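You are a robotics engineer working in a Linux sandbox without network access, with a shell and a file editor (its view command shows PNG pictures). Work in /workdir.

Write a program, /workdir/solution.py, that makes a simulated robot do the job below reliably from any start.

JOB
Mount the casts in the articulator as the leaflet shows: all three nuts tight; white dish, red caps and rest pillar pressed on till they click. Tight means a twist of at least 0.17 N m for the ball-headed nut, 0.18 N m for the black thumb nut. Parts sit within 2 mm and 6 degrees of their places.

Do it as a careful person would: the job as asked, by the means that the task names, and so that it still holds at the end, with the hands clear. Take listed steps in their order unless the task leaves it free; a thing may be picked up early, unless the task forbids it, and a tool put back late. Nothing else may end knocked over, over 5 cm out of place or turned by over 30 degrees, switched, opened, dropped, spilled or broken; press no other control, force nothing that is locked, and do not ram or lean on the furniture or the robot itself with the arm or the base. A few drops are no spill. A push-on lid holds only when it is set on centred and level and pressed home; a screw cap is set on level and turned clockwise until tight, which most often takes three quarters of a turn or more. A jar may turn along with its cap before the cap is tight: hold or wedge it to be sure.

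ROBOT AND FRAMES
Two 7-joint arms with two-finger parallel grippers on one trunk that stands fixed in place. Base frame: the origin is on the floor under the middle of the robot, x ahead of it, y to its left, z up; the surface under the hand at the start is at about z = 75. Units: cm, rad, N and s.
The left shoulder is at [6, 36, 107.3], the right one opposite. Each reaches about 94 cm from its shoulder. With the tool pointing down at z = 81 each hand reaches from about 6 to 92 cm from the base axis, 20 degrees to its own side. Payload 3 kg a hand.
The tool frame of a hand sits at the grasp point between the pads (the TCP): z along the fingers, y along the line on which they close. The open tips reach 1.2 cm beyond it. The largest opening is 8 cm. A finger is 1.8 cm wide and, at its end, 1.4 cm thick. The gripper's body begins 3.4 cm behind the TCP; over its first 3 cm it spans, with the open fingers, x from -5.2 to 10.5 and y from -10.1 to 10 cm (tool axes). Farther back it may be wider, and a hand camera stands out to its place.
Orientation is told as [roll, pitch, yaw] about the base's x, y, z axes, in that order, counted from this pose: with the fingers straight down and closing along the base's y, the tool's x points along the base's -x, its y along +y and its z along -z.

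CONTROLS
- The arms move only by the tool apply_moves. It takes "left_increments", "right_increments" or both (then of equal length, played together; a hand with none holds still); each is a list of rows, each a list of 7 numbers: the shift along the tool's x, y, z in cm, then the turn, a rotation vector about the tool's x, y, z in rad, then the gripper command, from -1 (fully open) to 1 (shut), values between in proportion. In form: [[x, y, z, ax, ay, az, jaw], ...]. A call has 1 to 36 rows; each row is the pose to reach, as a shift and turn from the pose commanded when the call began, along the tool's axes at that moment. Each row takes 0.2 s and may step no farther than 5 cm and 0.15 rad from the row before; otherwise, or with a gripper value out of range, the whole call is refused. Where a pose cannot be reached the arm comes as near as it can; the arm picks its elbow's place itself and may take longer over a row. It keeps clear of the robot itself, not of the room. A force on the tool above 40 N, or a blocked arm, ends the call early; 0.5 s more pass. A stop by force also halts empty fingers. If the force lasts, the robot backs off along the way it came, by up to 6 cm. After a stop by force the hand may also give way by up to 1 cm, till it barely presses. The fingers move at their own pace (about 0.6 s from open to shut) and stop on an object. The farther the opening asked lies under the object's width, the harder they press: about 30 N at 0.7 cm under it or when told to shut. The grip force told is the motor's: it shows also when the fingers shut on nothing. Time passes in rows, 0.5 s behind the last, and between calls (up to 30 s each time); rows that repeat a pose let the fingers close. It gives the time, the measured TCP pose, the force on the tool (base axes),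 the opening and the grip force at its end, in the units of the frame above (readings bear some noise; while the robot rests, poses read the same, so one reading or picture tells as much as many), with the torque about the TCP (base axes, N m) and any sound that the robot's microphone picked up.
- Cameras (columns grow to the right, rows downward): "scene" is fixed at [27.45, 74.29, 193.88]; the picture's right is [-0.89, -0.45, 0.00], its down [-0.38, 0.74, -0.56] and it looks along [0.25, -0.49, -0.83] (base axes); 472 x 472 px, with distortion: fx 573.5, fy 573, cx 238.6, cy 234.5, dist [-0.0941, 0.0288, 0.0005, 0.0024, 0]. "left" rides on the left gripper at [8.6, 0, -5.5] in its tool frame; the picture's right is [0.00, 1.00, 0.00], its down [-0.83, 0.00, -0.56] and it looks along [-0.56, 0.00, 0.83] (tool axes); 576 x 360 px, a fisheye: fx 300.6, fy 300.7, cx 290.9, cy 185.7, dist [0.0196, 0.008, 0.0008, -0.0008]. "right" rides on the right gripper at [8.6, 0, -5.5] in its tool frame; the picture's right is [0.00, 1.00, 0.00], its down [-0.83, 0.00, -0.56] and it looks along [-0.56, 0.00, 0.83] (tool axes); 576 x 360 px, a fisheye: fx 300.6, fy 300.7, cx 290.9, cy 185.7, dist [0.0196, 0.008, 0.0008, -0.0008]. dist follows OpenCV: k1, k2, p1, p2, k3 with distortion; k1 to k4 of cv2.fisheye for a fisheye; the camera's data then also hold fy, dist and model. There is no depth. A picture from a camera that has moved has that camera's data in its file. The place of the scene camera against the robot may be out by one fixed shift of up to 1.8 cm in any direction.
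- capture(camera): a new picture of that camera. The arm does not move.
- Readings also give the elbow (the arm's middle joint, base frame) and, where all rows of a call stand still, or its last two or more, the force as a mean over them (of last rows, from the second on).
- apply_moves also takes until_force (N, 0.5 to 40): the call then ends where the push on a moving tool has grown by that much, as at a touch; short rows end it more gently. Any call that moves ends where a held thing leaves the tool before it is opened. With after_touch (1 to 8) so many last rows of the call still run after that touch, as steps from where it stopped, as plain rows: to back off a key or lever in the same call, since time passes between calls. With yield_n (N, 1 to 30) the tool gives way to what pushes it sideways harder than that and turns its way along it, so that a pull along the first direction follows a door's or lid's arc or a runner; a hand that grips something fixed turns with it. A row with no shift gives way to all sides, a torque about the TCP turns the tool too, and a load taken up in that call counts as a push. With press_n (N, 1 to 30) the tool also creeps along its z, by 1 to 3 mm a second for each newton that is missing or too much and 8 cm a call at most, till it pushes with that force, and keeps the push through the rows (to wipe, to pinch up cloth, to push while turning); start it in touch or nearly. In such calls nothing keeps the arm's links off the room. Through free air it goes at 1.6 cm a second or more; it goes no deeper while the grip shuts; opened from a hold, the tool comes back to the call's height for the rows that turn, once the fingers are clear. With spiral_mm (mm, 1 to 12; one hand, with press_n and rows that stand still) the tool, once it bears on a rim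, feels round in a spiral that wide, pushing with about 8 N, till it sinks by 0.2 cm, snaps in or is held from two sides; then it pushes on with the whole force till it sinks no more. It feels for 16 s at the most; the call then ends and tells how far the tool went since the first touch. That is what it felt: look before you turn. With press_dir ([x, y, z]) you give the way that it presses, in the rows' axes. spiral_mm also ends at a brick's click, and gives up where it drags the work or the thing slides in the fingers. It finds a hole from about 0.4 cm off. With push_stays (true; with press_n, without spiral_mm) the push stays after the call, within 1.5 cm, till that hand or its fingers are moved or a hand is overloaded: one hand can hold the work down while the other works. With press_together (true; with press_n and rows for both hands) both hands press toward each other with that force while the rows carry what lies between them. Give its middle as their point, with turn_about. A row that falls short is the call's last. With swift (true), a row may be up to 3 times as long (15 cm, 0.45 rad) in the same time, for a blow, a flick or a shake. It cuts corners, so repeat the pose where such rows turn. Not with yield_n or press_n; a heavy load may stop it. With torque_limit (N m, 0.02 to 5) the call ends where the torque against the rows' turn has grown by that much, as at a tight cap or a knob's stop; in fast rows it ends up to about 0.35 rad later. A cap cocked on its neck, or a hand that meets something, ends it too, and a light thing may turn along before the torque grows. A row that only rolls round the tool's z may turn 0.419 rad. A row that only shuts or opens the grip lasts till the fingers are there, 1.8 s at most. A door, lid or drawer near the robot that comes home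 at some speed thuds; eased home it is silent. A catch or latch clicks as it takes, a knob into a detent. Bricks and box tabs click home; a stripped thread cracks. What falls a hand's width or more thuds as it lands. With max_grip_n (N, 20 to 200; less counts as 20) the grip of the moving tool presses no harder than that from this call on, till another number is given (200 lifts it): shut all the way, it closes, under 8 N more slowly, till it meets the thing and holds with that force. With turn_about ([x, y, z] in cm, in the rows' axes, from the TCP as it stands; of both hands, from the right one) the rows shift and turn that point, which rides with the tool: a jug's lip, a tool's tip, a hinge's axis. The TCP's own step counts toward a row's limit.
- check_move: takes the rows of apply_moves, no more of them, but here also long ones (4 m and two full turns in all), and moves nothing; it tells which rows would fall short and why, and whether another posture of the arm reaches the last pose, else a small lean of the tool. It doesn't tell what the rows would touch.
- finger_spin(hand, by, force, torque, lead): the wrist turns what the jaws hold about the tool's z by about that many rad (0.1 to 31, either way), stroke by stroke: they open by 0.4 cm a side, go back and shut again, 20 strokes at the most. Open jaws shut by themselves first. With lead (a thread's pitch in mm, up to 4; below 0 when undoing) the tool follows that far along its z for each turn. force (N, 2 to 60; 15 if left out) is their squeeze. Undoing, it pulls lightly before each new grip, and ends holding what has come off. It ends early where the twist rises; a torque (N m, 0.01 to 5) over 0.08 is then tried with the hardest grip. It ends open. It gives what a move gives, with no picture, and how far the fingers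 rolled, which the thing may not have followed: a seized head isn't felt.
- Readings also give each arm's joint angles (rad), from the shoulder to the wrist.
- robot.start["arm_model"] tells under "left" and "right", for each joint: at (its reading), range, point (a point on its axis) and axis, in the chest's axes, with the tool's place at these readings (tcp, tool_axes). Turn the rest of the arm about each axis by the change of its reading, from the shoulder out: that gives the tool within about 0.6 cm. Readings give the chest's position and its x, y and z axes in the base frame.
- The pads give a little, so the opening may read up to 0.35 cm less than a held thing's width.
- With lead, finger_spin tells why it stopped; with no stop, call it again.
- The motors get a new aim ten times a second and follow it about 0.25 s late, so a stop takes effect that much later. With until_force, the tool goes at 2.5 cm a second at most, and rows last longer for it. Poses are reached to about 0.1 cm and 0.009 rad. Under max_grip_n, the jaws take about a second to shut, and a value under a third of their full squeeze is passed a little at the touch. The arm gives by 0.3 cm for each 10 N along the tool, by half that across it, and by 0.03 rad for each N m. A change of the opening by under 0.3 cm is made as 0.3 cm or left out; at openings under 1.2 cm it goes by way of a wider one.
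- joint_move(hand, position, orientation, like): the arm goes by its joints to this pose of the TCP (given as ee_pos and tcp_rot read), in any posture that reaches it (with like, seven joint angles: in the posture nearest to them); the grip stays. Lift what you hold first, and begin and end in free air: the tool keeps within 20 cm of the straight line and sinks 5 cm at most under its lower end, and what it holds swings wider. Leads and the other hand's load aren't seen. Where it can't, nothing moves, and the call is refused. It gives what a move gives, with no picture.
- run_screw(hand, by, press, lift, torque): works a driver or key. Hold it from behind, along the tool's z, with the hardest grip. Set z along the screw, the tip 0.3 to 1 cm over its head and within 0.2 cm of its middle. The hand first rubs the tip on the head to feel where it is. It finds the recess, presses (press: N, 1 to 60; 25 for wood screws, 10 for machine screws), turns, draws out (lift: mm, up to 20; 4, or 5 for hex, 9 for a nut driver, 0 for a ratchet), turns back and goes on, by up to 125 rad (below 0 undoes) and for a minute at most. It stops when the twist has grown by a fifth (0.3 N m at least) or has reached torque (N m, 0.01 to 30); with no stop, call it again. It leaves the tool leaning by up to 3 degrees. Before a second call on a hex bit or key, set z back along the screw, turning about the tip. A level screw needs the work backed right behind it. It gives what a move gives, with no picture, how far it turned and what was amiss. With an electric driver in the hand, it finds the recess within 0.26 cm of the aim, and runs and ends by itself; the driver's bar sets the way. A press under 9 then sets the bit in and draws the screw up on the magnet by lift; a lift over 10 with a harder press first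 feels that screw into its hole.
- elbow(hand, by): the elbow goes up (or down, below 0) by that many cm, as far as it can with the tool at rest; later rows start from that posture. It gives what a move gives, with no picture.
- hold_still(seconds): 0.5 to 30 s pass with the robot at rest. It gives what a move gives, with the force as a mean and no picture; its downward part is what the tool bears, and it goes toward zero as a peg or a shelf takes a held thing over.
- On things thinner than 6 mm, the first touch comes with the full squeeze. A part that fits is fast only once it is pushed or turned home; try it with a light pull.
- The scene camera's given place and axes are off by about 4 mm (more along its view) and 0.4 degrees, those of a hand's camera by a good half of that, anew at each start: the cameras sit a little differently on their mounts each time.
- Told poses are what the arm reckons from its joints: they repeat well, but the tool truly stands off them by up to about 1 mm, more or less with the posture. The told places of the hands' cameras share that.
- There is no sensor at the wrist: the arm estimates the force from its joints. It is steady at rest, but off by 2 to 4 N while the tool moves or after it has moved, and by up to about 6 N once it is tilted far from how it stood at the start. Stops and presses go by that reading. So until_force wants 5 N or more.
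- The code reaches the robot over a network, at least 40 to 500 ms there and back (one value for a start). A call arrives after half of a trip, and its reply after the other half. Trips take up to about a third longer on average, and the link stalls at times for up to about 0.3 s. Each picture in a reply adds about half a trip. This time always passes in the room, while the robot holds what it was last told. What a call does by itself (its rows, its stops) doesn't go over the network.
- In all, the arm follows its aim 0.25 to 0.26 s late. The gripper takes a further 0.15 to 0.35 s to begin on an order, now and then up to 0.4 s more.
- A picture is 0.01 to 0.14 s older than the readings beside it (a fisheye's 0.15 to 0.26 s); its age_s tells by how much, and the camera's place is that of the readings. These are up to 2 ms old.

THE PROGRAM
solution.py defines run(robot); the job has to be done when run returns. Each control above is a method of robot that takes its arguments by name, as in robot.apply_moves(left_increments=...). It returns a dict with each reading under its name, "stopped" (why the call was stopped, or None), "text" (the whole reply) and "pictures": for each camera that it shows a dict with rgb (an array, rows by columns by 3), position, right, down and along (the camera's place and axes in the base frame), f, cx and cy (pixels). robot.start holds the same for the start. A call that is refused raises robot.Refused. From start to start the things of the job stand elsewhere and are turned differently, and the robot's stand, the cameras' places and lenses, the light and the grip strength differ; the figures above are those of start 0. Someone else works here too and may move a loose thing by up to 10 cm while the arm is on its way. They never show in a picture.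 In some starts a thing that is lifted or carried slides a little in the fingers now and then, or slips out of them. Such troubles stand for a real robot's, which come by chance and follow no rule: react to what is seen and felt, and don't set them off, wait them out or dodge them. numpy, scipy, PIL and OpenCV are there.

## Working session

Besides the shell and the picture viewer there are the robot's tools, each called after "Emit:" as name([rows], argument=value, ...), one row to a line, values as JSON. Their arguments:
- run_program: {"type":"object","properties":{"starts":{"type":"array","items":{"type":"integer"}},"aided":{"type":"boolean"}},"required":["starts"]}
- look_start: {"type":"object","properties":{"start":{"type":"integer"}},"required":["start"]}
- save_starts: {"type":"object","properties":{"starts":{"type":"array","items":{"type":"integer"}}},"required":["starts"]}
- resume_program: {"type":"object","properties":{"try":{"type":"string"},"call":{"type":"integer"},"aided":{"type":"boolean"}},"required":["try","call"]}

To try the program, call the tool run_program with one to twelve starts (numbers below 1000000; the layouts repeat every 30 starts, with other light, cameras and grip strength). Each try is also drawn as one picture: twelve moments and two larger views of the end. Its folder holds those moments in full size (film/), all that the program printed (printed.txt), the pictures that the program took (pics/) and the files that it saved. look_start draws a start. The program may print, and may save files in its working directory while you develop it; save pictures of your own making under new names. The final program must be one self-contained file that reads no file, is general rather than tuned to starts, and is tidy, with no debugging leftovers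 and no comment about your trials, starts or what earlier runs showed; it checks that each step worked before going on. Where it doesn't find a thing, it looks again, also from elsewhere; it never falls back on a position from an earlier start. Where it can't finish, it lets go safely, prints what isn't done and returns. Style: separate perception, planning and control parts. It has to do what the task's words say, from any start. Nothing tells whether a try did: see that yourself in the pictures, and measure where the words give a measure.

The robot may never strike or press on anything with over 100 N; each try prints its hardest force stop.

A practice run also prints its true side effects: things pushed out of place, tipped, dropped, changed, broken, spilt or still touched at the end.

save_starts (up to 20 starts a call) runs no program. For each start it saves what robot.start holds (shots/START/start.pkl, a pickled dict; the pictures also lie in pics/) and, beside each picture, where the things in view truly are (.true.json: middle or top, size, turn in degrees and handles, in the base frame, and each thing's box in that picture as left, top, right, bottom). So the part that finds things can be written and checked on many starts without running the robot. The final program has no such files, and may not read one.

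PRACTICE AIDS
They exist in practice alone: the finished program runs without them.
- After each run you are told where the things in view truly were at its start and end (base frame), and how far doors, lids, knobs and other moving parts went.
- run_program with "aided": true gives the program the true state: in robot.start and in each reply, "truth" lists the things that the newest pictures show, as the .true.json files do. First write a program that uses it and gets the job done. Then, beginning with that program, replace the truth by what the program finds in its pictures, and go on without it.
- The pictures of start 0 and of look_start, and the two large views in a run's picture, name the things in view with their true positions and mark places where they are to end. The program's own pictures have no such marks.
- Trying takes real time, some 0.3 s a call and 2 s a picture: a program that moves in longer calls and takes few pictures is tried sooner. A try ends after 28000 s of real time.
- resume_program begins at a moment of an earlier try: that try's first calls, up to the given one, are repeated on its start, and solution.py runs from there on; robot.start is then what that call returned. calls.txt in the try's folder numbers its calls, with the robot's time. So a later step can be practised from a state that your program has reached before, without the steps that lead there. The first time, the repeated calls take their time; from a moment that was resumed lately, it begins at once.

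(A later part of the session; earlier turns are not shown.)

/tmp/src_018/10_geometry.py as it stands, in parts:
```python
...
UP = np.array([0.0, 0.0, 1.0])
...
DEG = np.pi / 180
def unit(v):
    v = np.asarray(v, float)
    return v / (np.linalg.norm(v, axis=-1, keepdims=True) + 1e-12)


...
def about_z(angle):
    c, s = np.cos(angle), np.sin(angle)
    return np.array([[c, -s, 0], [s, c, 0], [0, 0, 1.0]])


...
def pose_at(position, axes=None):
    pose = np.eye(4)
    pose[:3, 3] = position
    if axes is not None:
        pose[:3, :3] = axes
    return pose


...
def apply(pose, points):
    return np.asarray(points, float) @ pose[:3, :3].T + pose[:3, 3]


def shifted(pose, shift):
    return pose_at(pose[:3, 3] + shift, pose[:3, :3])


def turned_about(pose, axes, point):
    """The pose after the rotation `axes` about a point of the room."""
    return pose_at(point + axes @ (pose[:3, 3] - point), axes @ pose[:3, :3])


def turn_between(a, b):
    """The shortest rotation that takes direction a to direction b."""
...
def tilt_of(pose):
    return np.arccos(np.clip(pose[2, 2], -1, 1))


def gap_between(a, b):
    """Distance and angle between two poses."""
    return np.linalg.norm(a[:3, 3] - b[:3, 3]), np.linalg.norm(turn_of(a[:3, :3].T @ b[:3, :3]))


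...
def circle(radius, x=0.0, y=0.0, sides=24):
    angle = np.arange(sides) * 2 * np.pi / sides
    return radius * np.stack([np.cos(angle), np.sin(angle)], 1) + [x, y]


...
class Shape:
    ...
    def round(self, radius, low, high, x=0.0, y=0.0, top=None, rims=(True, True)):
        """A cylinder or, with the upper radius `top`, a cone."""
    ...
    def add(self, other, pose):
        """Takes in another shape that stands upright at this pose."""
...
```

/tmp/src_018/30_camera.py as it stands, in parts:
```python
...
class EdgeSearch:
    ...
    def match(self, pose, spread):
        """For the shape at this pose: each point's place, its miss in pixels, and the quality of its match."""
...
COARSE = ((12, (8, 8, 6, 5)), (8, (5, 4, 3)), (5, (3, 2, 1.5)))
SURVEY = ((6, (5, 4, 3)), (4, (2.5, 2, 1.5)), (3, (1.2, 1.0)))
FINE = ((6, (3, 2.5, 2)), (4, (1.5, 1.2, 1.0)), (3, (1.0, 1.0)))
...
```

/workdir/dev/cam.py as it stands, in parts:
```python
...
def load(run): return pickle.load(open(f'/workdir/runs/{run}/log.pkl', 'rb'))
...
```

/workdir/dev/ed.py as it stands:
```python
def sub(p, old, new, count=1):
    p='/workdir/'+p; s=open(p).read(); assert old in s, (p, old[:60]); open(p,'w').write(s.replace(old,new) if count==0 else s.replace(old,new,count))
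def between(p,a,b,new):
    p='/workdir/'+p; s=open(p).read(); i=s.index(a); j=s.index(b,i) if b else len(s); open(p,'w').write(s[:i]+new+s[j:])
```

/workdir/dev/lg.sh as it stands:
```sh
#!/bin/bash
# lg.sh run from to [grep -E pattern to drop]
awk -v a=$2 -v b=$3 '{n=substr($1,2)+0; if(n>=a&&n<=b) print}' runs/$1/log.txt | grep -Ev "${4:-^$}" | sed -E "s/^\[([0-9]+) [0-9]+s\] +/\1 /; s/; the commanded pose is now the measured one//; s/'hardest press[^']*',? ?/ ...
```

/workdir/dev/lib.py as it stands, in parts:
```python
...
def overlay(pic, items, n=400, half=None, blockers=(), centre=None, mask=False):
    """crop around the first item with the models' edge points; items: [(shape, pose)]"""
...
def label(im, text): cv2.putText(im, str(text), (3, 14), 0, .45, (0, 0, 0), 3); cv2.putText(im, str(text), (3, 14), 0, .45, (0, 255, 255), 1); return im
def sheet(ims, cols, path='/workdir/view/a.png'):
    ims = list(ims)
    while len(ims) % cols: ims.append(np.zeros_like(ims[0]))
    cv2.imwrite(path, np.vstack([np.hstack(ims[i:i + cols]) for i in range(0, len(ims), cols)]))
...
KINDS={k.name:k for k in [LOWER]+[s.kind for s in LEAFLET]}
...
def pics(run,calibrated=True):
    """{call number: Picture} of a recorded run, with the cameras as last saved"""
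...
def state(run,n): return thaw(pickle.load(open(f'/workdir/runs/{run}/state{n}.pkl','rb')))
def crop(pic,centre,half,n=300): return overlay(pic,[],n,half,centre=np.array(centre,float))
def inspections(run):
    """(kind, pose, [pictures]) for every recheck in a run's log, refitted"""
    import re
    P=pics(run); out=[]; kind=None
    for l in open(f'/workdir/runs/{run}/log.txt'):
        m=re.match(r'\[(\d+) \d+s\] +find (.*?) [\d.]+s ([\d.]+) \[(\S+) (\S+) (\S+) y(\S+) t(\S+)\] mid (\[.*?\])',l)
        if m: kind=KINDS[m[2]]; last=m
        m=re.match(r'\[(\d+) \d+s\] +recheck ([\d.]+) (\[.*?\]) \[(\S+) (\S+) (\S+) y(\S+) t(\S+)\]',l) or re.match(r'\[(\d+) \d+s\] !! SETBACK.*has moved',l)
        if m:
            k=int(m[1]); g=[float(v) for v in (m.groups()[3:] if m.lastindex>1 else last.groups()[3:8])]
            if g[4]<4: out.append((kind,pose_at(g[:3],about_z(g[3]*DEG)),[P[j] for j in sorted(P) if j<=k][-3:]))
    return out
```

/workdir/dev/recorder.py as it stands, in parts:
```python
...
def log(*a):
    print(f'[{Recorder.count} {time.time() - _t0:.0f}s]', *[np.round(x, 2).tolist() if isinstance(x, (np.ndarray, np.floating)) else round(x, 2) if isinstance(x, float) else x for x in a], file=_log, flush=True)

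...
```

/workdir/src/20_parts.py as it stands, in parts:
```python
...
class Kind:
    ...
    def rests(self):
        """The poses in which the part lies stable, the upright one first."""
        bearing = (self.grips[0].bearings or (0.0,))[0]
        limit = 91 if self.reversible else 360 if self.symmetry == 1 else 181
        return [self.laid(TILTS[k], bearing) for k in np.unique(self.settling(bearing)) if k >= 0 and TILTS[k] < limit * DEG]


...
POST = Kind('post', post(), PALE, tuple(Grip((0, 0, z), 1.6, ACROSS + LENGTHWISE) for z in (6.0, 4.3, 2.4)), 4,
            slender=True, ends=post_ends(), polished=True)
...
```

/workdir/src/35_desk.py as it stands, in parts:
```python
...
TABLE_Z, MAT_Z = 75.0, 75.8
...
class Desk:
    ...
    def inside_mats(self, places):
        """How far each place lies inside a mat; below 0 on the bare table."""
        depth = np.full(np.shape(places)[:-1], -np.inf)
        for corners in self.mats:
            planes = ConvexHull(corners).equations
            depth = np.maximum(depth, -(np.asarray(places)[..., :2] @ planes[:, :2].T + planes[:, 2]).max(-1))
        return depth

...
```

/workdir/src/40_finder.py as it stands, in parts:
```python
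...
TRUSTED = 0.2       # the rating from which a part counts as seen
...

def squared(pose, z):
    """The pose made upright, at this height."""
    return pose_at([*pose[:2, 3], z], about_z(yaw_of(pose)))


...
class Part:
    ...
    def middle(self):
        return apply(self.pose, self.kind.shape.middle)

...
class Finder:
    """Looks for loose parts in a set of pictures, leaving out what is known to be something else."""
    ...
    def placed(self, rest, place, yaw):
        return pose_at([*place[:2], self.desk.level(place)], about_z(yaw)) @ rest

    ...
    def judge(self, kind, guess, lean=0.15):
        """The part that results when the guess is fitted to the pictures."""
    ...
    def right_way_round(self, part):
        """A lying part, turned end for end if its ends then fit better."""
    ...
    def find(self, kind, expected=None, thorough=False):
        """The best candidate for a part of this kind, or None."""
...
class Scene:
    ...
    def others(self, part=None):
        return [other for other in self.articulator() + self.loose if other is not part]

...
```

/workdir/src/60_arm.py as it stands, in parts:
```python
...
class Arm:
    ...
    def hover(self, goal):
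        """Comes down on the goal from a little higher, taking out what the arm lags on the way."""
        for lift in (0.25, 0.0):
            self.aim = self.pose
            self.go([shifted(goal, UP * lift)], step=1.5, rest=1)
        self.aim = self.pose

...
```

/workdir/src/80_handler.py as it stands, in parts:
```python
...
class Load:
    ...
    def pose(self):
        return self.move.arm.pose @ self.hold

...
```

```bash
cd /workdir; python3 dev/sm.py 020_start8 2>/dev/null | head -5; W=200 dev/lg.sh 020_start8 88 135 'hover|frame 0|plan none|calibrated|  seat|joint_move|lower False' | head -40; cat > dev/t23.py <<'E'
from lib import *
P=pics('020_start8'); ks=[k for k in P if 105<k<135]; ims=[label(crop(P[k],[73.3,18.4,76.6],9,300),k) for k in ks[:12]]; sheet(ims,4)
E
cd dev; python3 t23.py
```

```text
020_start8 [158 581s scene[] |0@55 snap |1@79 
  !!95 'post has slipped out of fingers')
 stop lowfind102:0.08 
  !!110 'hands had no room to move post')
 
91 picked 1.57 26 hold-plan [-0.03,0.02,-0.04] [-0.2,-0.2,-0.5]
95 INJECTED drop post [72.52 15.26 86.71 y-89.7 t179.9]
95 !! SETBACK Setback('the post has slipped out of the fingers')
98 plan 2.0s left stop [56.25 24.20 76.60 y180 t90]->[56.25 24.20 76.60 y180 t90] open 3.4 at [-0,-0.6,6] lean 0 0 yaw 0 -90.0
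102 find post 1.0s 0.08 [80.16 11.76 75.80 y-59 t0] mid [80.16,11.76,80.1] 8.83 []
102 find post 0.8s 0.43 [71.59 14.33 77.12 y-47.7 t92.5] mid [73.61,18.12,76.94] 3.6 [([73.3,18.4,76.6],35,90)]
106 find post 1.3s 0.33 [71.69 14.36 76.86 y-55.8 t89.1] mid [73.7,18.16,76.93] 0.1 [([73.3,18.4,76.6],35,90)]
110 find post 0.8s 0.33 [71.71 14.34 76.85 y-55.5 t88.6] mid [73.68,18.16,76.95] 0.03 [([73.3,18.4,76.6],35,90)]
110 shove 3.1s None
110 !! SETBACK Setback('the hands had no room to move the post')
114 find post 1.1s 0.34 [71.64 14.36 76.89 y-55.8 t90.1] mid [73.66,18.16,76.89] 0.07 [([73.3,18.4,76.6],35,90)]
118 find post 0.8s 0.34 [71.70 14.38 76.88 y-56 t90] mid [73.73,18.17,76.88] 0.08 [([73.3,18.4,76.6],35,90)]
118 shove 2.6s None
118 !! SETBACK Setback('the hands had no room to move the post')
122 find post 1.2s 0.34 [71.73 14.38 76.85 y-55.9 t88.6] mid [73.72,18.19,76.95] 0.07 [([73.3,18.4,76.6],35,90)]
126 find post 0.7s 0.36 [71.74 14.32 76.86 y-54.2 t89.5] mid [73.72,18.14,76.9] 0.07 [([73.3,18.4,76.6],35,90)]
126 shove 1.8s None
126 !! SETBACK Setback('the hands had no room to move the post')
130 find post 0.8s 0.36 [71.74 14.30 77.00 y-53 t91.1] mid [73.68,18.14,76.92] 0.04 [([73.3,18.4,76.6],35,90)]
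134 find post 0.7s 0.34 [71.68 14.34 76.85 y-55.7 t88.6] mid [73.68,18.14,76.95] 0.03 [([73.3,18.4,76.6],35,90)]
134 shove 2.1s None
134 !! SETBACK Setback('the hands had no room to move the post')
```

View /workdir/view/a.png

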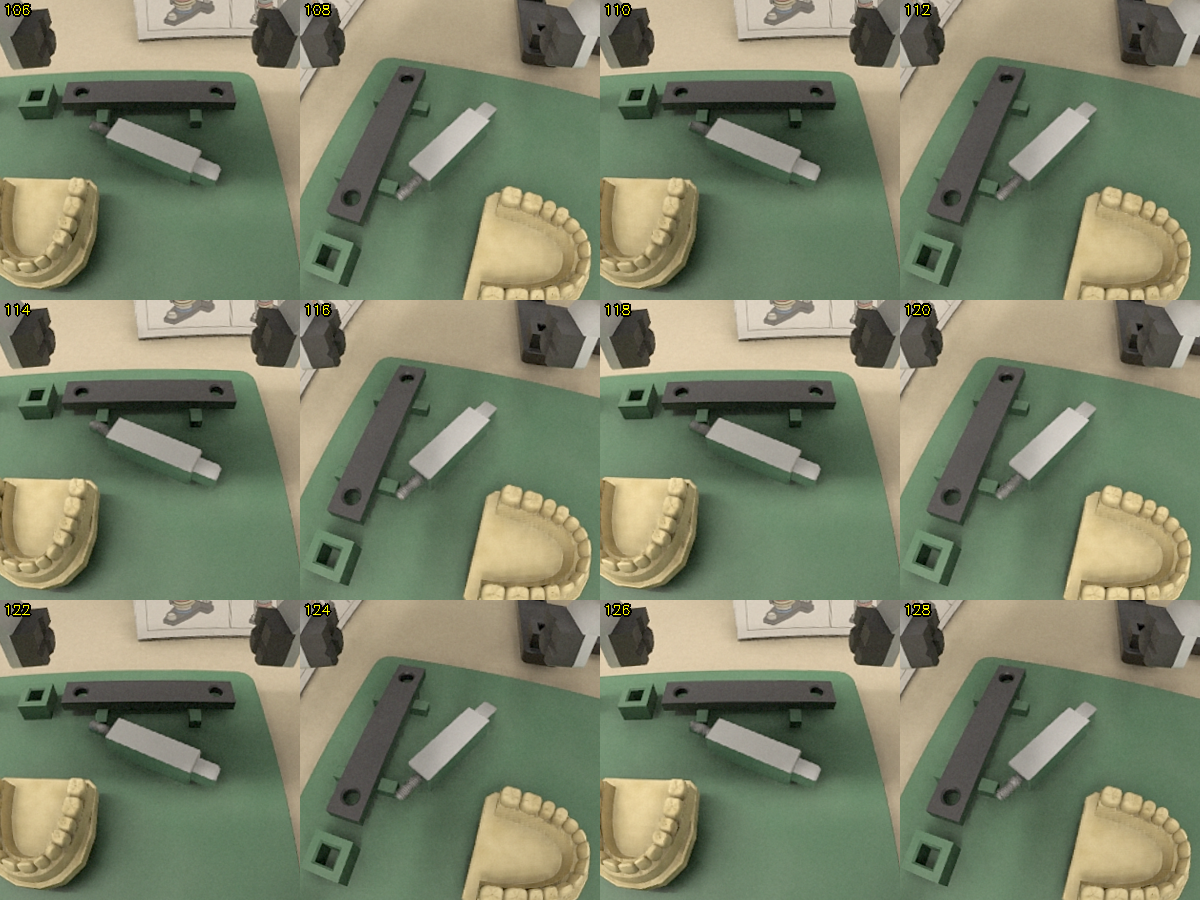

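```bash
cd /workdir; sed -n 73,245p src/40_finder.py
```

```text
        seen = mask[window]
        if min(seen.shape) < 2:
            continue
        labels = np.zeros(seen.shape, np.uint8)
        for k, polygon in zip(order, polygons):
            cv2.fillConvexPoly(labels, polygon - low, 1 + paints.index(coats[k]))
        for k, paint in enumerate(paints):
            if paint:
                inside = seen * cv2.erode(np.uint8(labels == k + 1), None)
                filled[k] += (inside * picture.share(paint, window)).sum()
                areas[k] += inside.sum()
        away = cv2.distanceTransform(np.uint8(labels == 0), cv2.DIST_L2, 3)
        around = seen * (away > 1.5 + 0.05 * scale) * (away < 2.5 + 0.4 * scale)
        spill += (around * picture.share(colours, window)).sum(), around.sum()
    return np.average(filled / (areas + 8), weights=np.sqrt(areas) + 1e-6) * (1 - spill[0] / (spill[1] + 10)) ** 2


def shows_hollow(kind, pose, pictures):
    """Whether the pictures show the shaded inner wall of the part's hollow, within its bright red rim."""
    shades = []
    for picture in pictures if kind.hollow else ():
        eye = apply(inverse(pose), picture.eye)
        bearings = np.arctan2(-eye[1], -eye[0]) + np.linspace(-0.8, 0.8, 9)
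        far_side = np.stack([np.cos(bearings), np.sin(bearings)], 1)
        arcs = [at_height((kind.hollow + 0.12 * (z == 0)) * far_side, z) for z in (0.0, 0.15, 0.25, 0.35)]
        pixels = picture.project(apply(pose, arcs))
        if 0.25 < -unit(eye)[2] < 0.96 and picture.sample(picture.clear, pixels).min() > 0.99:
            rim, *wall = np.median(picture.sample(picture.smooth, pixels), 1) + 4
            if rim[0] > 1.6 * rim[1]:
                shades.append(min(shade[0] for shade in wall) / rim[0])
    return bool(shades) and np.mean(shades) < 0.62


def best_views(pictures, shape, pose, count):
    """The numbers of the pictures that show most of the shape, and largest."""
    points = apply(pose, shape.filling[:40])
    worth = [p.sample(p.clear, p.project(points)).mean() ** 2 / np.linalg.norm(points[0] - p.eye) for p in pictures]
    return [k for k in np.argsort(worth)[::-1][:count] if worth[k] > 0.4 * max(worth)]


def yaws_of(kind, rest):
    """The turns about the vertical that have to be told apart for a part that lies like this."""
    symmetry = kind.symmetry if abs(rest[2, 2]) > 0.99 else 1
    count = int(np.clip(8 * kind.shape.radius, 16, 36)) // symmetry if symmetry else 1
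    return np.arange(count) * 2 * np.pi / (count * max(symmetry, 1))


class Finder:
    """Looks for loose parts in a set of pictures, leaving out what is known to be something else."""

    def __init__(self, pictures, desk, known=(), around=None):
        self.pictures, self.desk = pictures, desk
        whole = (desk.front - 4, desk.right - 4), (desk.front + 66, desk.left + 4)
        self.bounds = whole if around is None else (around[:2] - 18, around[:2] + 18)
        self.known, self.views = [], {}
        self.masks = [picture.clear for picture in pictures]
        for part in known:
            self.take(part)

    def take(self, part):
        self.known.append(part)
        self.masks = [p.without(mask, part.kind.shape.bodies, part.pose) for p, mask in zip(self.pictures, self.masks)]

    def placed(self, rest, place, yaw):
        return pose_at([*place[:2], self.desk.level(place)], about_z(yaw)) @ rest

    def guesses(self, kind, rest, count):
        """The places and turns at which the part's outline, seen from above, best fits its colours."""
        shape = kind.shape
        bodies = [apply(rest, body) for body, paint in zip(shape.bodies, shape.paints)
                  if rest[2, 2] < 0.9 or (paint and set(paint) <= set(kind.colours))]
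        low, top = np.vstack(bodies)[:, 2].min(), np.vstack(bodies)[:, 2].max()
        z = round(2 * (TABLE_Z + 0.5 + top - min(0.4 * (top - low), 0.9))) / 2
        if z not in self.views:
            self.views[z] = PlanView(self.pictures, z, *self.bounds)
        view, yaws, scores = self.views[z], yaws_of(kind, rest), []
        share, seen = view.share(kind.colours, self.masks)
        for yaw in yaws:
            outlines = [(body @ about_z(yaw).T)[:, :2] for body in bodies]
            ring = view.stencil(outlines, 1.3) - view.stencil(outlines, 0.5)
            scores.append(view.mean_under(share, seen, view.stencil(outlines)) - view.mean_under(share, seen, ring, 0.2))
        places = view.place(*np.indices(share.shape))
        score, yaw = np.max(scores, 0) * (self.desk.room(places) > 0.8), yaws[np.argmax(scores, 0)]
        found = []
        for _ in range(count):
            cell = np.unravel_index(score.argmax(), score.shape)
            if score[cell] < 0.12:
                break
            found.append(self.placed(rest, places[cell], yaw[cell]))
            score[np.linalg.norm(places - places[cell], axis=-1) < 0.6 * min(shape.radius, 5)] = 0
        return found

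    def _views_of(self, kind, pose):
        chosen = best_views(self.pictures, kind.shape, pose, 3)
        return [self.pictures[k] for k in chosen], [self.masks[k] for k in chosen]

    def judge(self, kind, guess, lean=0.15):
        """The part that results when the guess is fitted to the pictures."""
        pictures, masks = self._views_of(kind, guess)
        part = Part(kind, guess)
        if not pictures:
            return part
        near = [other.blocker for other in self.known if np.linalg.norm(other.middle - part.middle) < 16]
        schedule = COARSE + FINE[1:] if np.linalg.norm(part.middle - pictures[0].eye) < 25 else SURVEY
        lean = min(lean, 0.015) if part.in_holder else lean
        fit = fit_shape(kind.shape, guess, pictures, belief([1.0, 1.0, 0.3], [lean, lean, 0.3]), near, schedule, limit=200)
        middle = apply(fit.pose, kind.shape.middle)[None]
        if any(shape.solids.distance(apply(inverse(pose), middle))[0] < 0.2 for shape, pose in near):
            return part
        upside_down = fit.pose[2, 2] < -0.7 and not kind.reversible
        odds = 1.0 if not upside_down else 1.7 if shows_hollow(kind, fit.pose, pictures) else 0.85
        odds *= 1.25 if kind.polished and part.in_holder else 1.0
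        rating = odds * fit.score * colour_agreement(kind, fit.pose, pictures, masks) * min(1.0, 2 * fit.seen)
        return Part(kind, fit.pose, rating)

    def likeliest(self, kind, poses, count):
        return sorted(poses, key=lambda pose: -colour_agreement(kind, pose, *self._views_of(kind, pose)))[:count]

    def variants(self, part, rests):
        """Other poses that the part might have at about its place."""
        kind, poses = part.kind, []
        for rest in rests:
            poses += self.likeliest(kind, [self.placed(rest, part.middle, yaw) for yaw in yaws_of(kind, rest)], 2)
        if kind.symmetry == 1:
            poses += self.likeliest(kind, [part.pose @ pose_at([0, 0, 0], about_z(yaw)) for yaw in yaws_of(kind, rests[0])], 3)
        return poses + self.leanings(part, poses[0])

    def leanings(self, part, pose):
        """The pose tipped to four sides, if the part may lie on the edge of a mat."""
        radius = part.kind.shape.radius
        if part.kind.slender or abs(self.desk.inside_mats(part.middle)) > radius:
            return []
        return [turned_about(pose, turn([*axis, 0]), part.middle) for axis in circle(min(0.45, 0.7 / radius), sides=4)]

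    def levelled(self, part):
        """The part lying quite flat, if it does so within what the pictures can tell, and not sunk into the desk."""
        for rest in part.kind.rests:
            side = part.pose[:3, :3] @ about_z(0 if part.kind.symmetry else np.arctan2(*part.pose[2, 1::-1])
                                                - np.arctan2(*rest[2, 1::-1]))
            up = side @ rest[2, :3]
            if np.arccos(min(up[2], 1)) < 0.1 / part.kind.shape.radius:
                part = self.judge(part.kind, turned_about(part.pose, turn_between(up, UP), part.middle), 0.003)
                break
        corners = apply(part.pose, part.kind.shape.corners)
        sunk = np.max(np.where(self.desk.inside_mats(corners) > 0.8, MAT_Z, TABLE_Z) - corners[:, 2])
        return Part(part.kind, shifted(part.pose, max(sunk, 0) * UP), part.rating)

    def right_way_round(self, part):
        """A lying part, turned end for end if its ends then fit better."""
        kind = part.kind
        if kind.ends is None or part.in_holder:
            return part
        pictures = self._views_of(kind, part.pose)[0]
        ways = part, self.judge(kind, flipped(kind, part.pose))
        best = max(ways, key=lambda way: fit_shape(kind.ends, way.pose, pictures, belief(0.03, 0.005)).score)
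        return Part(kind, best.pose, part.rating)

    def find(self, kind, expected=None, thorough=False):
        """The best candidate for a part of this kind, or None."""
        rests = kind.rests if thorough or kind.shape.radius < 2.5 else kind.rests[:1]
        poses = [pose for rest in rests for pose in self.likeliest(kind, self.guesses(kind, rest, 12), 3)]
        poses += [] if expected is None else [expected]
        if not poses:
            return None
        parts = sorted((self.judge(kind, pose) for pose in poses), key=lambda part: -part.rating)
        rivals = [part for part in parts if np.linalg.norm(part.middle - parts[0].middle) > 2
                  and part.rating > 0.5 * parts[0].rating]
        parts += [self.judge(kind, pose) for part in parts[:1] + rivals[:1] for pose in self.variants(part, rests)]
        best = max(parts, key=lambda part: part.rating)
        parts += [self.judge(kind, pose) for pose in [best.pose] + self.leanings(best, best.pose)]
        return self.levelled(self.right_way_round(max(parts, key=lambda part: part.rating)))
```

```bash
cd /workdir/dev; cat > t24.py <<'E'
from lib import *
run='020_start8'; P=pics(run); scene=state(run,1); part=min([p for p in scene.loose if p.kind is POST],key=lambda p:p.middle[1])
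ims=[]
for ks in((104,106),(108,110)):
    pp=[P[k] for k in ks]; known=[o for o in scene.others(part) if o.rating>TRUSTED]; F=Finder(pp,scene.desk,known,np.array([73.3,18.4,76.6]))
    true=F.placed(POST.rests[1],[73.3,18.4],-55*DEG+np.pi/2*0); print([round(tilt_of(r)/DEG) for r in POST.rests])
    for yaw in(35,125,215,305):
        g=F.placed(POST.rests[1],[73.3,18.4],yaw*DEG); j=F.judge(POST,g); print(yaw,g[:3,2].round(2),round(j.rating,2),j.middle.round(2),(j.pose[2,:3]).round(2))
    bad=Part(POST,pose_at([71.69,14.36,76.86],turn_between(UP,unit([73.7-71.69,18.16-14.36,0]))))
    for exp,th in((None,True),):
        f=F.find(POST,exp,th); print('find',round(f.rating,2),f.middle.round(2),f.pose[2,:3].round(2)); ims+=[overlay(p,[(POST.shape,f.pose)],300,6) for p in pp]
    for roll in(0,20,45,70):
        g=pose_at([73.61,18.12,76.94],turn_between(UP,unit([2.02,3.79,0]))@about_z(np.arctan2(3.79,2.02)+roll*DEG))@pose_at(-POST.shape.middle); j=F.judge(POST,g); print('roll',roll,round(j.rating,2),j.middle.round(2),j.pose[2,:3].round(2))
        if roll==45: ims+=[overlay(p,[(POST.shape,j.pose)],300,6) for p in pp]
sheet(ims,4)
E
python3 t24.py
```

```text
[0, 90]
35 [0.82 0.57 0.  ] 0.06 [73.26 18.34 76.65] [ 0.08 -0.99 -0.11]
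125 [-0.57  0.82  0.  ] 0.03 [73.37 18.52 76.56] [ 0.09 -0.99  0.07]
215 [-0.82 -0.57  0.  ] 0.06 [73.15 18.12 76.58] [ 0.   -1.    0.08]
305 [ 0.57 -0.82  0.  ] 0.02 [73.5  18.35 76.43] [-0.03 -1.    0.  ]
find 0.35 [73.69 18.13 76.89] [ 0.44 -0.9   0.  ]
roll 0 0.33 [73.65 18.22 76.64] [-0.89 -0.45  0.07]
roll 20 0.23 [73.88 18.07 76.53] [-0.73  0.69  0.03]
roll 45 0.34 [73.68 18.17 76.51] [-0.48  0.88  0.02]
roll 70 0.33 [73.66 18.2  76.59] [-0.47  0.88  0.05]
[0, 90]
35 [0.82 0.57 0.  ] 0.05 [73.29 18.41 76.56] [ 0.01 -1.   -0.04]
125 [-0.57  0.82  0.  ] 0.03 [73.35 18.52 76.53] [ 0.09 -0.99  0.04]
215 [-0.82 -0.57  0.  ] 0.06 [73.2  18.15 76.6 ] [-0.08 -1.    0.03]
305 [ 0.57 -0.82  0.  ] 0.02 [73.53 18.33 76.43] [-0.04 -1.   -0.01]
find 0.36 [73.67 18.16 76.9 ] [ 0.44 -0.9  -0.01]
roll 0 0.33 [73.66 18.18 76.54] [-0.88 -0.47  0.02]
roll 20 0.22 [73.86 18.08 76.56] [-0.74  0.67  0.  ]
roll 45 0.33 [73.66 18.18 76.51] [-0.49  0.87  0.02]
roll 70 0.34 [73.65 18.18 76.52] [-0.47  0.88  0.02]
```

```bash
cd /workdir/dev; cat > t24.py <<'E'
from lib import *
run='020_start8'; P=pics(run); scene=state(run,1); part=min([p for p in scene.loose if p.kind is POST],key=lambda p:p.middle[1])
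ims=[]
for ks in((104,106),):
    pp=[P[k] for k in ks]; known=[o for o in scene.others(part) if o.rating>TRUSTED]; F=Finder(pp,scene.desk,known,np.array([73.3,18.4,76.6]))
    f=F.find(POST,None,True); print('find',round(f.rating,2),f.middle.round(2),f.pose[2,:3].round(2),f.pose[:3,2].round(2)); ims+=[overlay(p,[(POST.shape,f.pose)],500,6) for p in pp]
    for lean in(0.15,0.003):
        g=F.placed(POST.rests[1],[73.3,18.4],np.arctan2(f.pose[1,2],f.pose[0,2])); j=F.judge(POST,g,lean); print(g[:3,2].round(2),round(j.rating,2),j.middle.round(2),(j.pose[2,:3]).round(2))
    ims+=[overlay(p,[(POST.shape,j.pose)],500,6) for p in pp]
sheet(ims,2)
E
python3 t24.py
```

```text
find 0.35 [73.69 18.13 76.89] [ 0.44 -0.9   0.  ] [0.44 0.9  0.  ]
[0.44 0.9  0.  ] 0.38 [73.33 18.33 76.47] [ 0.01 -1.   -0.01]
[0.44 0.9  0.  ] 0.37 [73.33 18.33 76.46] [ 0. -1. -0.]
```

View /workdir/view/a.png

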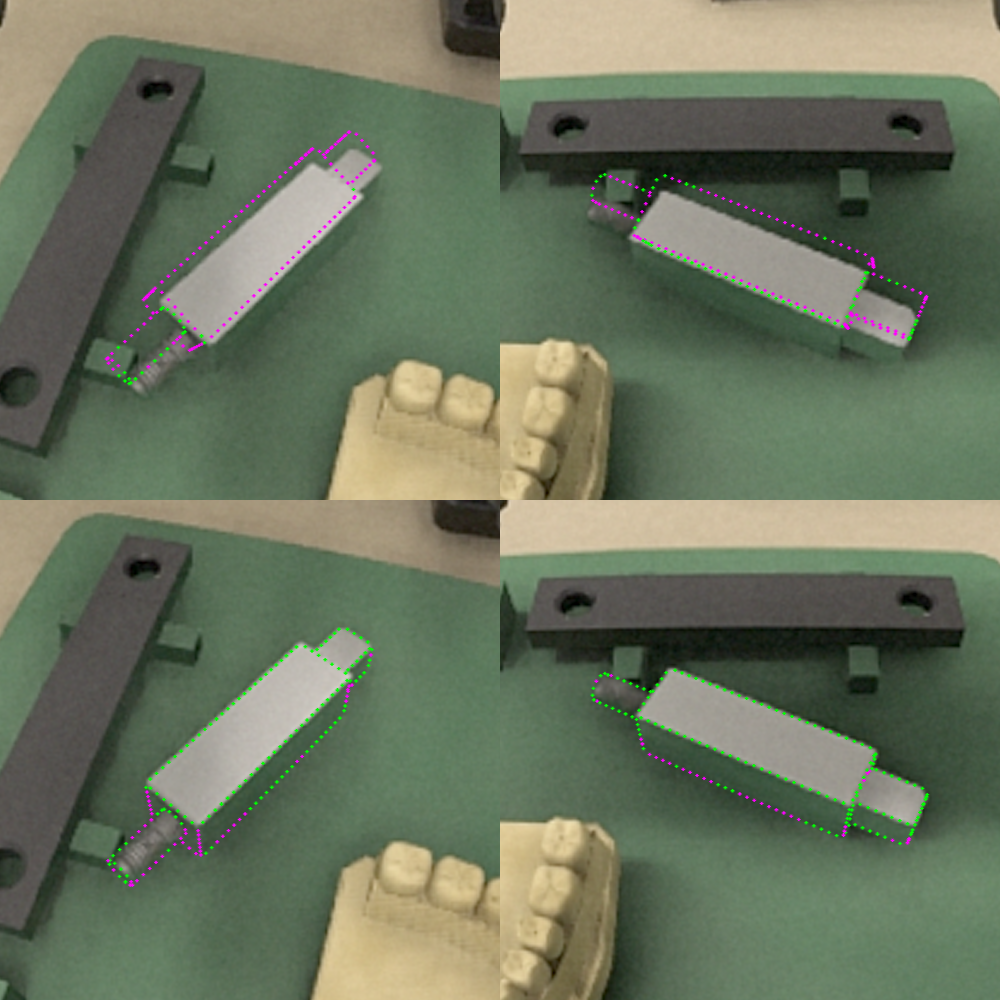

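```bash
cd /workdir/dev; cat > t25.py <<'E'
from lib import *
run='020_start8'; P=pics(run); scene=state(run,1); part=min([p for p in scene.loose if p.kind is POST],key=lambda p:p.middle[1])
pp=[P[k] for k in (104,106)]; known=[o for o in scene.others(part) if o.rating>TRUSTED]; F=Finder(pp,scene.desk,known,np.array([73.3,18.4,76.6]))
old=Finder.judge
def judge(s,k,g,lean=.15):
    r=old(s,k,g,lean)
    if r.rating>.1: print(apply(g,k.shape.middle).round(2),g[2,:3].round(2),g[:3,2].round(2),'->',round(r.rating,2),r.middle.round(2),r.pose[2,:3].round(2),r.pose[:3,2].round(2))
    return r
Finder.judge=judge; F.find(POST,None,True)
E
python3 t25.py; grep -n 'def belief' -A8 ../src/30_camera.py;  grep -n 'def fit_shape' -A42 ../src/30_camera.py
```

```text
[79.3 18.4 80.1] [0. 0. 1.] [0. 0. 1.] -> 0.13 [79.3  18.34 80.2 ] [0. 0. 1.] [-0.  0.  1.]
[73.6 18.1 76.6] [-0. -1.  0.] [0.45 0.9  0.  ] -> 0.35 [73.59 18.19 76.34] [ 0.32 -0.95 -0.01] [ 0.45  0.89 -0.01]
[72.4 15.7 76.6] [-0. -1.  0.] [-0.45 -0.9   0.  ] -> 0.12 [72.48 15.74 76.43] [-0.28 -0.96  0.02] [-0.37 -0.93  0.02]
[73.59 18.19 76.6 ] [-0. -1.  0.] [0.45 0.9  0.  ] -> 0.34 [73.59 18.19 76.34] [ 0.32 -0.95 -0.01] [ 0.45  0.89 -0.01]
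[73.59 18.19 76.6 ] [-0. -1.  0.] [-0.45 -0.9   0.  ] -> 0.32 [73.55 18.01 76.51] [-0.35 -0.94 -0.03] [-0.44 -0.9  -0.03]
[73.59 18.19 76.34] [ 0.32 -0.95 -0.01] [ 0.45  0.89 -0.01] -> 0.35 [73.69 18.13 76.31] [ 0.44 -0.9   0.  ] [0.44 0.9  0.  ]
[73.69 18.13 76.31] [ 0.44  0.9  -0.  ] [-0.44 -0.9  -0.  ] -> 0.32 [73.69 17.95 76.21] [ 0.45  0.89 -0.04] [-0.44 -0.9  -0.04]
190:def belief(position, rotation, axes=None):
191-    """The information matrix of a pose known to these standard deviations (cm, rad) along the axes."""
192-    frame = np.kron(np.eye(2), np.eye(3) if axes is None else axes)
193-    sigma = np.concatenate([np.broadcast_to(position, 3), np.broadcast_to(rotation, 3)])
194-    return frame @ np.diag(1.0 / sigma ** 2) @ frame.T
195-
196-
197-PIXEL_NOISE, SIZE_NOISE = 0.6, 0.025
198-COARSE = ((12, (8, 8, 6, 5)), (8, (5, 4, 3)), (5, (3, 2, 1.5)))
203:def fit_shape(shape, guess, pictures, prior, blockers=(), schedule=FINE, anchor=None, limit=400):
204-    """Moves the shape from the guess till its edges lie on those of the pictures.
205-
206-    The prior holds it to the anchor. Its size is left a little free, so that blur doesn't pass for nearness.
207-    """
208-    pose, anchor, growth = guess, guess if anchor is None else anchor, 0.0
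209-    prior = block_diag(prior, (shape.radius / SIZE_NOISE) ** 2)
210-
211-    def grown():
212-        return pose @ pose_at(-growth * shape.middle, (1 + growth) * np.eye(3))
213-
214-    searches = []
215-    for reach, spreads in schedule:
216-        searches = [EdgeSearch(shape, pose, p, reach, blockers, limit) for p in pictures]
217-        for spread in spreads:
218-            pivot = apply(pose, shape.middle)
219-            drift = np.r_[pivot - apply(anchor, shape.middle), turn_of(pose[:3, :3] @ anchor[:3, :3].T), growth]
220-            normal, pull = prior.copy(), -prior @ drift
221-            for search in searches:
222-                if search.count:
223-                    points, miss, quality = search.match(grown(), spread)
224-                    slope, arm = search.gradient, points - pivot
225-                    rows = np.column_stack([slope, np.cross(arm, slope), (arm * slope).sum(1)])
226-                    weighted = rows * (quality / (PIXEL_NOISE * spread) ** 2 / (1 + search.count / 60))[:, None]
227-                    normal += weighted.T @ rows
228-                    pull += weighted.T @ miss
229-            step = np.linalg.solve(normal, pull)
230-            pose, growth = shifted(turned_about(pose, turn(step[3:6]), pivot), step[:3]), growth + step[6]
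231-    support = sum(s.match(grown(), 1.8)[2].sum() for s in searches if s.count)
232-    count = sum(s.count for s in searches)
233-    return Fit(pose, support / (count + 5), count / (1 + sum(s.possible for s in searches)), count, growth)
234-
235-
236-def calibrate(camera, sights, schedule, part_pose=None):
237-    """Finds how a camera truly sits on its hand.
238-
239-    Each sight is a picture and a shape in it: the hand's own fingers or, with `part_pose`, a thing that stands still.
240-    Returns the share of the edges that fit.
241-    """
242-    for reach, spreads in schedule:
243-        searches = [EdgeSearch(shape, picture.tool if in_hand else part_pose, picture, reach, everywhere=in_hand)
244-                    for picture, shape, in_hand in sights]
245-        for spread in spreads:
```

```bash
cd /workdir/dev; cat > p19.py <<'E'
"""regression of close finds against the truth: python3 p19.py out.pkl runs..."""
from lib import *
import re,time,os
res={}
for run in sys.argv[2:]:
    P=pics(run); n=None; seen=set()
    for l in open(f'/workdir/runs/{run}/log.txt'):
        m=re.match(r'\[(\d+) \d+s\] == (\d+) ',l)
        if m: n=int(m[2]); scene=state(run,n)
        m=re.match(r'\[(\d+) \d+s\] +find (.*?) [\d.]+s ([\d.]+) \[(\S+) (\S+) (\S+) y(\S+) t(\S+)\] mid (\[.*?\]) \S+ (\[\(.*\)\])',l)
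        if not m or n is None or int(m[1]) in seen or float(m[3])<.2: continue
        k=int(m[1]); seen.add(k); kind=KINDS[m[2]]; tr=eval(m[10])[0]; mid=np.array(eval(m[9])); tilt=float(m[8])
        if tilt<3 and kind.name not in('post',) and k%4: continue
        pp=[P[j] for j in sorted(P) if j<=k][-2:]; same=[p for p in scene.loose if p.kind is kind]
        if not same: continue
        part=min(same,key=lambda p:np.linalg.norm(p.middle-mid)); known=[o for o in scene.others(part) if o.rating>TRUSTED]
        t=time.time(); F=Finder(pp,scene.desk,known,mid); f=F.find(kind,None)
        if f is None or f.rating<TRUSTED: f=F.find(kind,None,True)
        res[run,k]=(kind.name,f.rating,f.middle,tilt_of(f.pose)/DEG,tr,time.time()-t)
pickle.dump(res,open(sys.argv[1],'wb')); print(len(res))
E
export OMP_NUM_THREADS=1 OPENBLAS_NUM_THREADS=1
A="019_start2 019_start4 019_start6 019_start7 020_start8 020_start9"; B="020_start10 020_start14 020_start16 020_start17 018_start45 018_start42"
time (python3 p19.py /tmp/o1.pkl $A & python3 p19.py /tmp/o2.pkl $B; wait)
python3 - <<'E'
from ed import *
sub('src/40_finder.py','''def squared(pose, z):''','''def at_rest(kind, pose):
    """The pose after the least turn about the part's middle that makes it lie stable."""
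    ups = []
    for rest in kind.rests:
        spins = (np.arange(kind.symmetry) * 2 * np.pi / kind.symmetry if kind.symmetry
                 else [np.arctan2(*pose[2, 1::-1]) - np.arctan2(*rest[2, 1::-1])])
        ups += [pose[:3, :3] @ about_z(spin) @ rest[2, :3] for spin in spins]
    return turned_about(pose, turn_between(max(ups, key=lambda up: up[2]), UP), apply(pose, kind.shape.middle))


def squared(pose, z):''')
sub('src/40_finder.py','''        odds *= 1.25 if kind.polished and part.in_holder else 1.0
''','''        odds *= 1.25 if kind.polished and part.in_holder else 1.0
        odds /= 1 + (max(self.depth(kind, fit.pose) - 0.015 * distance, 0) / 0.5) ** 2
''')
sub('src/40_finder.py','''        schedule = COARSE + FINE[1:] if np.linalg.norm(part.middle - pictures[0].eye) < 25 else SURVEY
''','''        distance = np.linalg.norm(part.middle - pictures[0].eye)
        schedule = COARSE + FINE[1:] if distance < 25 else SURVEY
''')
sub('src/40_finder.py','''    def guesses(self, kind, rest, count):''','''    def depth(self, kind, pose):
        """How deep the part would be sunk into the desk; below 0 if it would hover."""
        corners = apply(pose, kind.shape.corners)
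        return np.max(np.where(self.desk.inside_mats(corners) > 0.8, MAT_Z, TABLE_Z) - corners[:, 2])

    def guesses(self, kind, rest, count):''')
between('src/40_finder.py','    def levelled(self, part):','    def right_way_round','''    def flat_rivals(self, part):
        """For a part that seems to lie askew: what results if it is taken to lie flat, a little to each side."""
        flat = at_rest(part.kind, part.pose)
        if gap_between(flat, part.pose)[1] < 0.05:
            return []
        return [self.judge(part.kind, shifted(flat, [x, y, self.depth(part.kind, flat)]), 0.01) for x, y in circle(0.45, sides=4)]

    def levelled(self, part):
        """The part lying quite flat, if it does so within what the pictures can tell, and not sunk into the desk."""
        flat = at_rest(part.kind, part.pose)
        if gap_between(flat, part.pose)[1] < 0.1 / part.kind.shape.radius:
            part = self.judge(part.kind, flat, 0.003)
        return Part(part.kind, shifted(part.pose, max(self.depth(part.kind, part.pose), 0) * UP), part.rating)

''')
sub('src/40_finder.py','''        return self.levelled(self.right_way_round(max(parts, key=lambda part: part.rating)))''',
'''        best = self.right_way_round(max(parts, key=lambda part: part.rating))
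        return self.levelled(max([best] + self.flat_rivals(best), key=lambda part: part.rating))''')
E
sed -n '/def right_way_round/,/def find/p' ../src/40_finder.py | head -3
time (python3 p19.py /tmp/n1.pkl $A & python3 p19.py /tmp/n2.pkl $B; wait)
cat > p20.py <<'E'
import pickle,numpy as np
L=lambda *f:{k:v for x in f for k,v in pickle.load(open(x,'rb')).items()}
o,n=L('/tmp/o1.pkl','/tmp/o2.pkl'),L('/tmp/n1.pkl','/tmp/n2.pkl')
print('time',sum(v[5] for v in o.values()),sum(v[5] for v in n.values()))
for k in o:
    a,b=o[k],n[k]; e=lambda v:np.linalg.norm(v[2]-v[4][0])
    if np.linalg.norm(a[2]-b[2])>.08 or abs(a[3]-b[3])>1.5 or abs(a[1]-b[1])>.06: print(k,a[0],f'old r{a[1]:.2f} e{e(a):.2f} t{a[3]:.0f} new r{b[1]:.2f} e{e(b):.2f} t{b[3]:.0f} true t{a[4][2]}')
E
python3 p20.py
```

```text
73
103
    def right_way_round(self, part):
        """A lying part, turned end for end if its ends then fit better."""
        kind = part.kind
73
103
time 228.57538604736328 222.83062505722046
('019_start4', 458) pin old r0.13 e17.36 t83 new r0.11 e17.28 t89 true t88
('020_start8', 102) post old r0.43 e0.55 t93 new r0.42 e0.08 t90 true t90
('020_start8', 106) post old r0.35 e0.55 t90 new r0.37 e0.08 t90 true t90
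('020_start8', 110) post old r0.36 e0.53 t91 new r0.37 e0.05 t90 true t90
('020_start8', 114) post old r0.38 e0.49 t91 new r0.36 e0.08 t90 true t90
('020_start8', 118) post old r0.35 e0.33 t89 new r0.38 e0.06 t90 true t90
('020_start8', 122) post old r0.35 e0.26 t90 new r0.37 e0.08 t90 true t90
('020_start8', 126) post old r0.36 e0.57 t90 new r0.37 e0.10 t90 true t90
('020_start8', 130) post old r0.37 e0.58 t91 new r0.38 e0.08 t90 true t90
('020_start8', 134) post old r0.35 e0.55 t90 new r0.38 e0.07 t90 true t90
('020_start8', 138) post old r0.37 e0.56 t90 new r0.38 e0.10 t90 true t90
('020_start8', 142) post old r0.35 e0.47 t90 new r0.38 e0.09 t90 true t90
('020_start8', 146) post old r0.36 e0.50 t90 new r0.37 e0.06 t90 true t90
('020_start8', 154) post old r0.36 e0.43 t91 new r0.38 e0.09 t90 true t90
('020_start8', 158) post old r0.36 e0.55 t90 new r0.39 e0.11 t90 true t90
('020_start17', 458) pin old r0.51 e0.07 t90 new r0.50 e0.24 t94 true t94
('020_start17', 462) pin old r0.46 e0.14 t91 new r0.45 e0.29 t95 true t94
real	2m22.492s
user	3m41.105s
sys	0m5.723s

real	2m23.079s
user	3m38.738s
sys	0m4.340s
```

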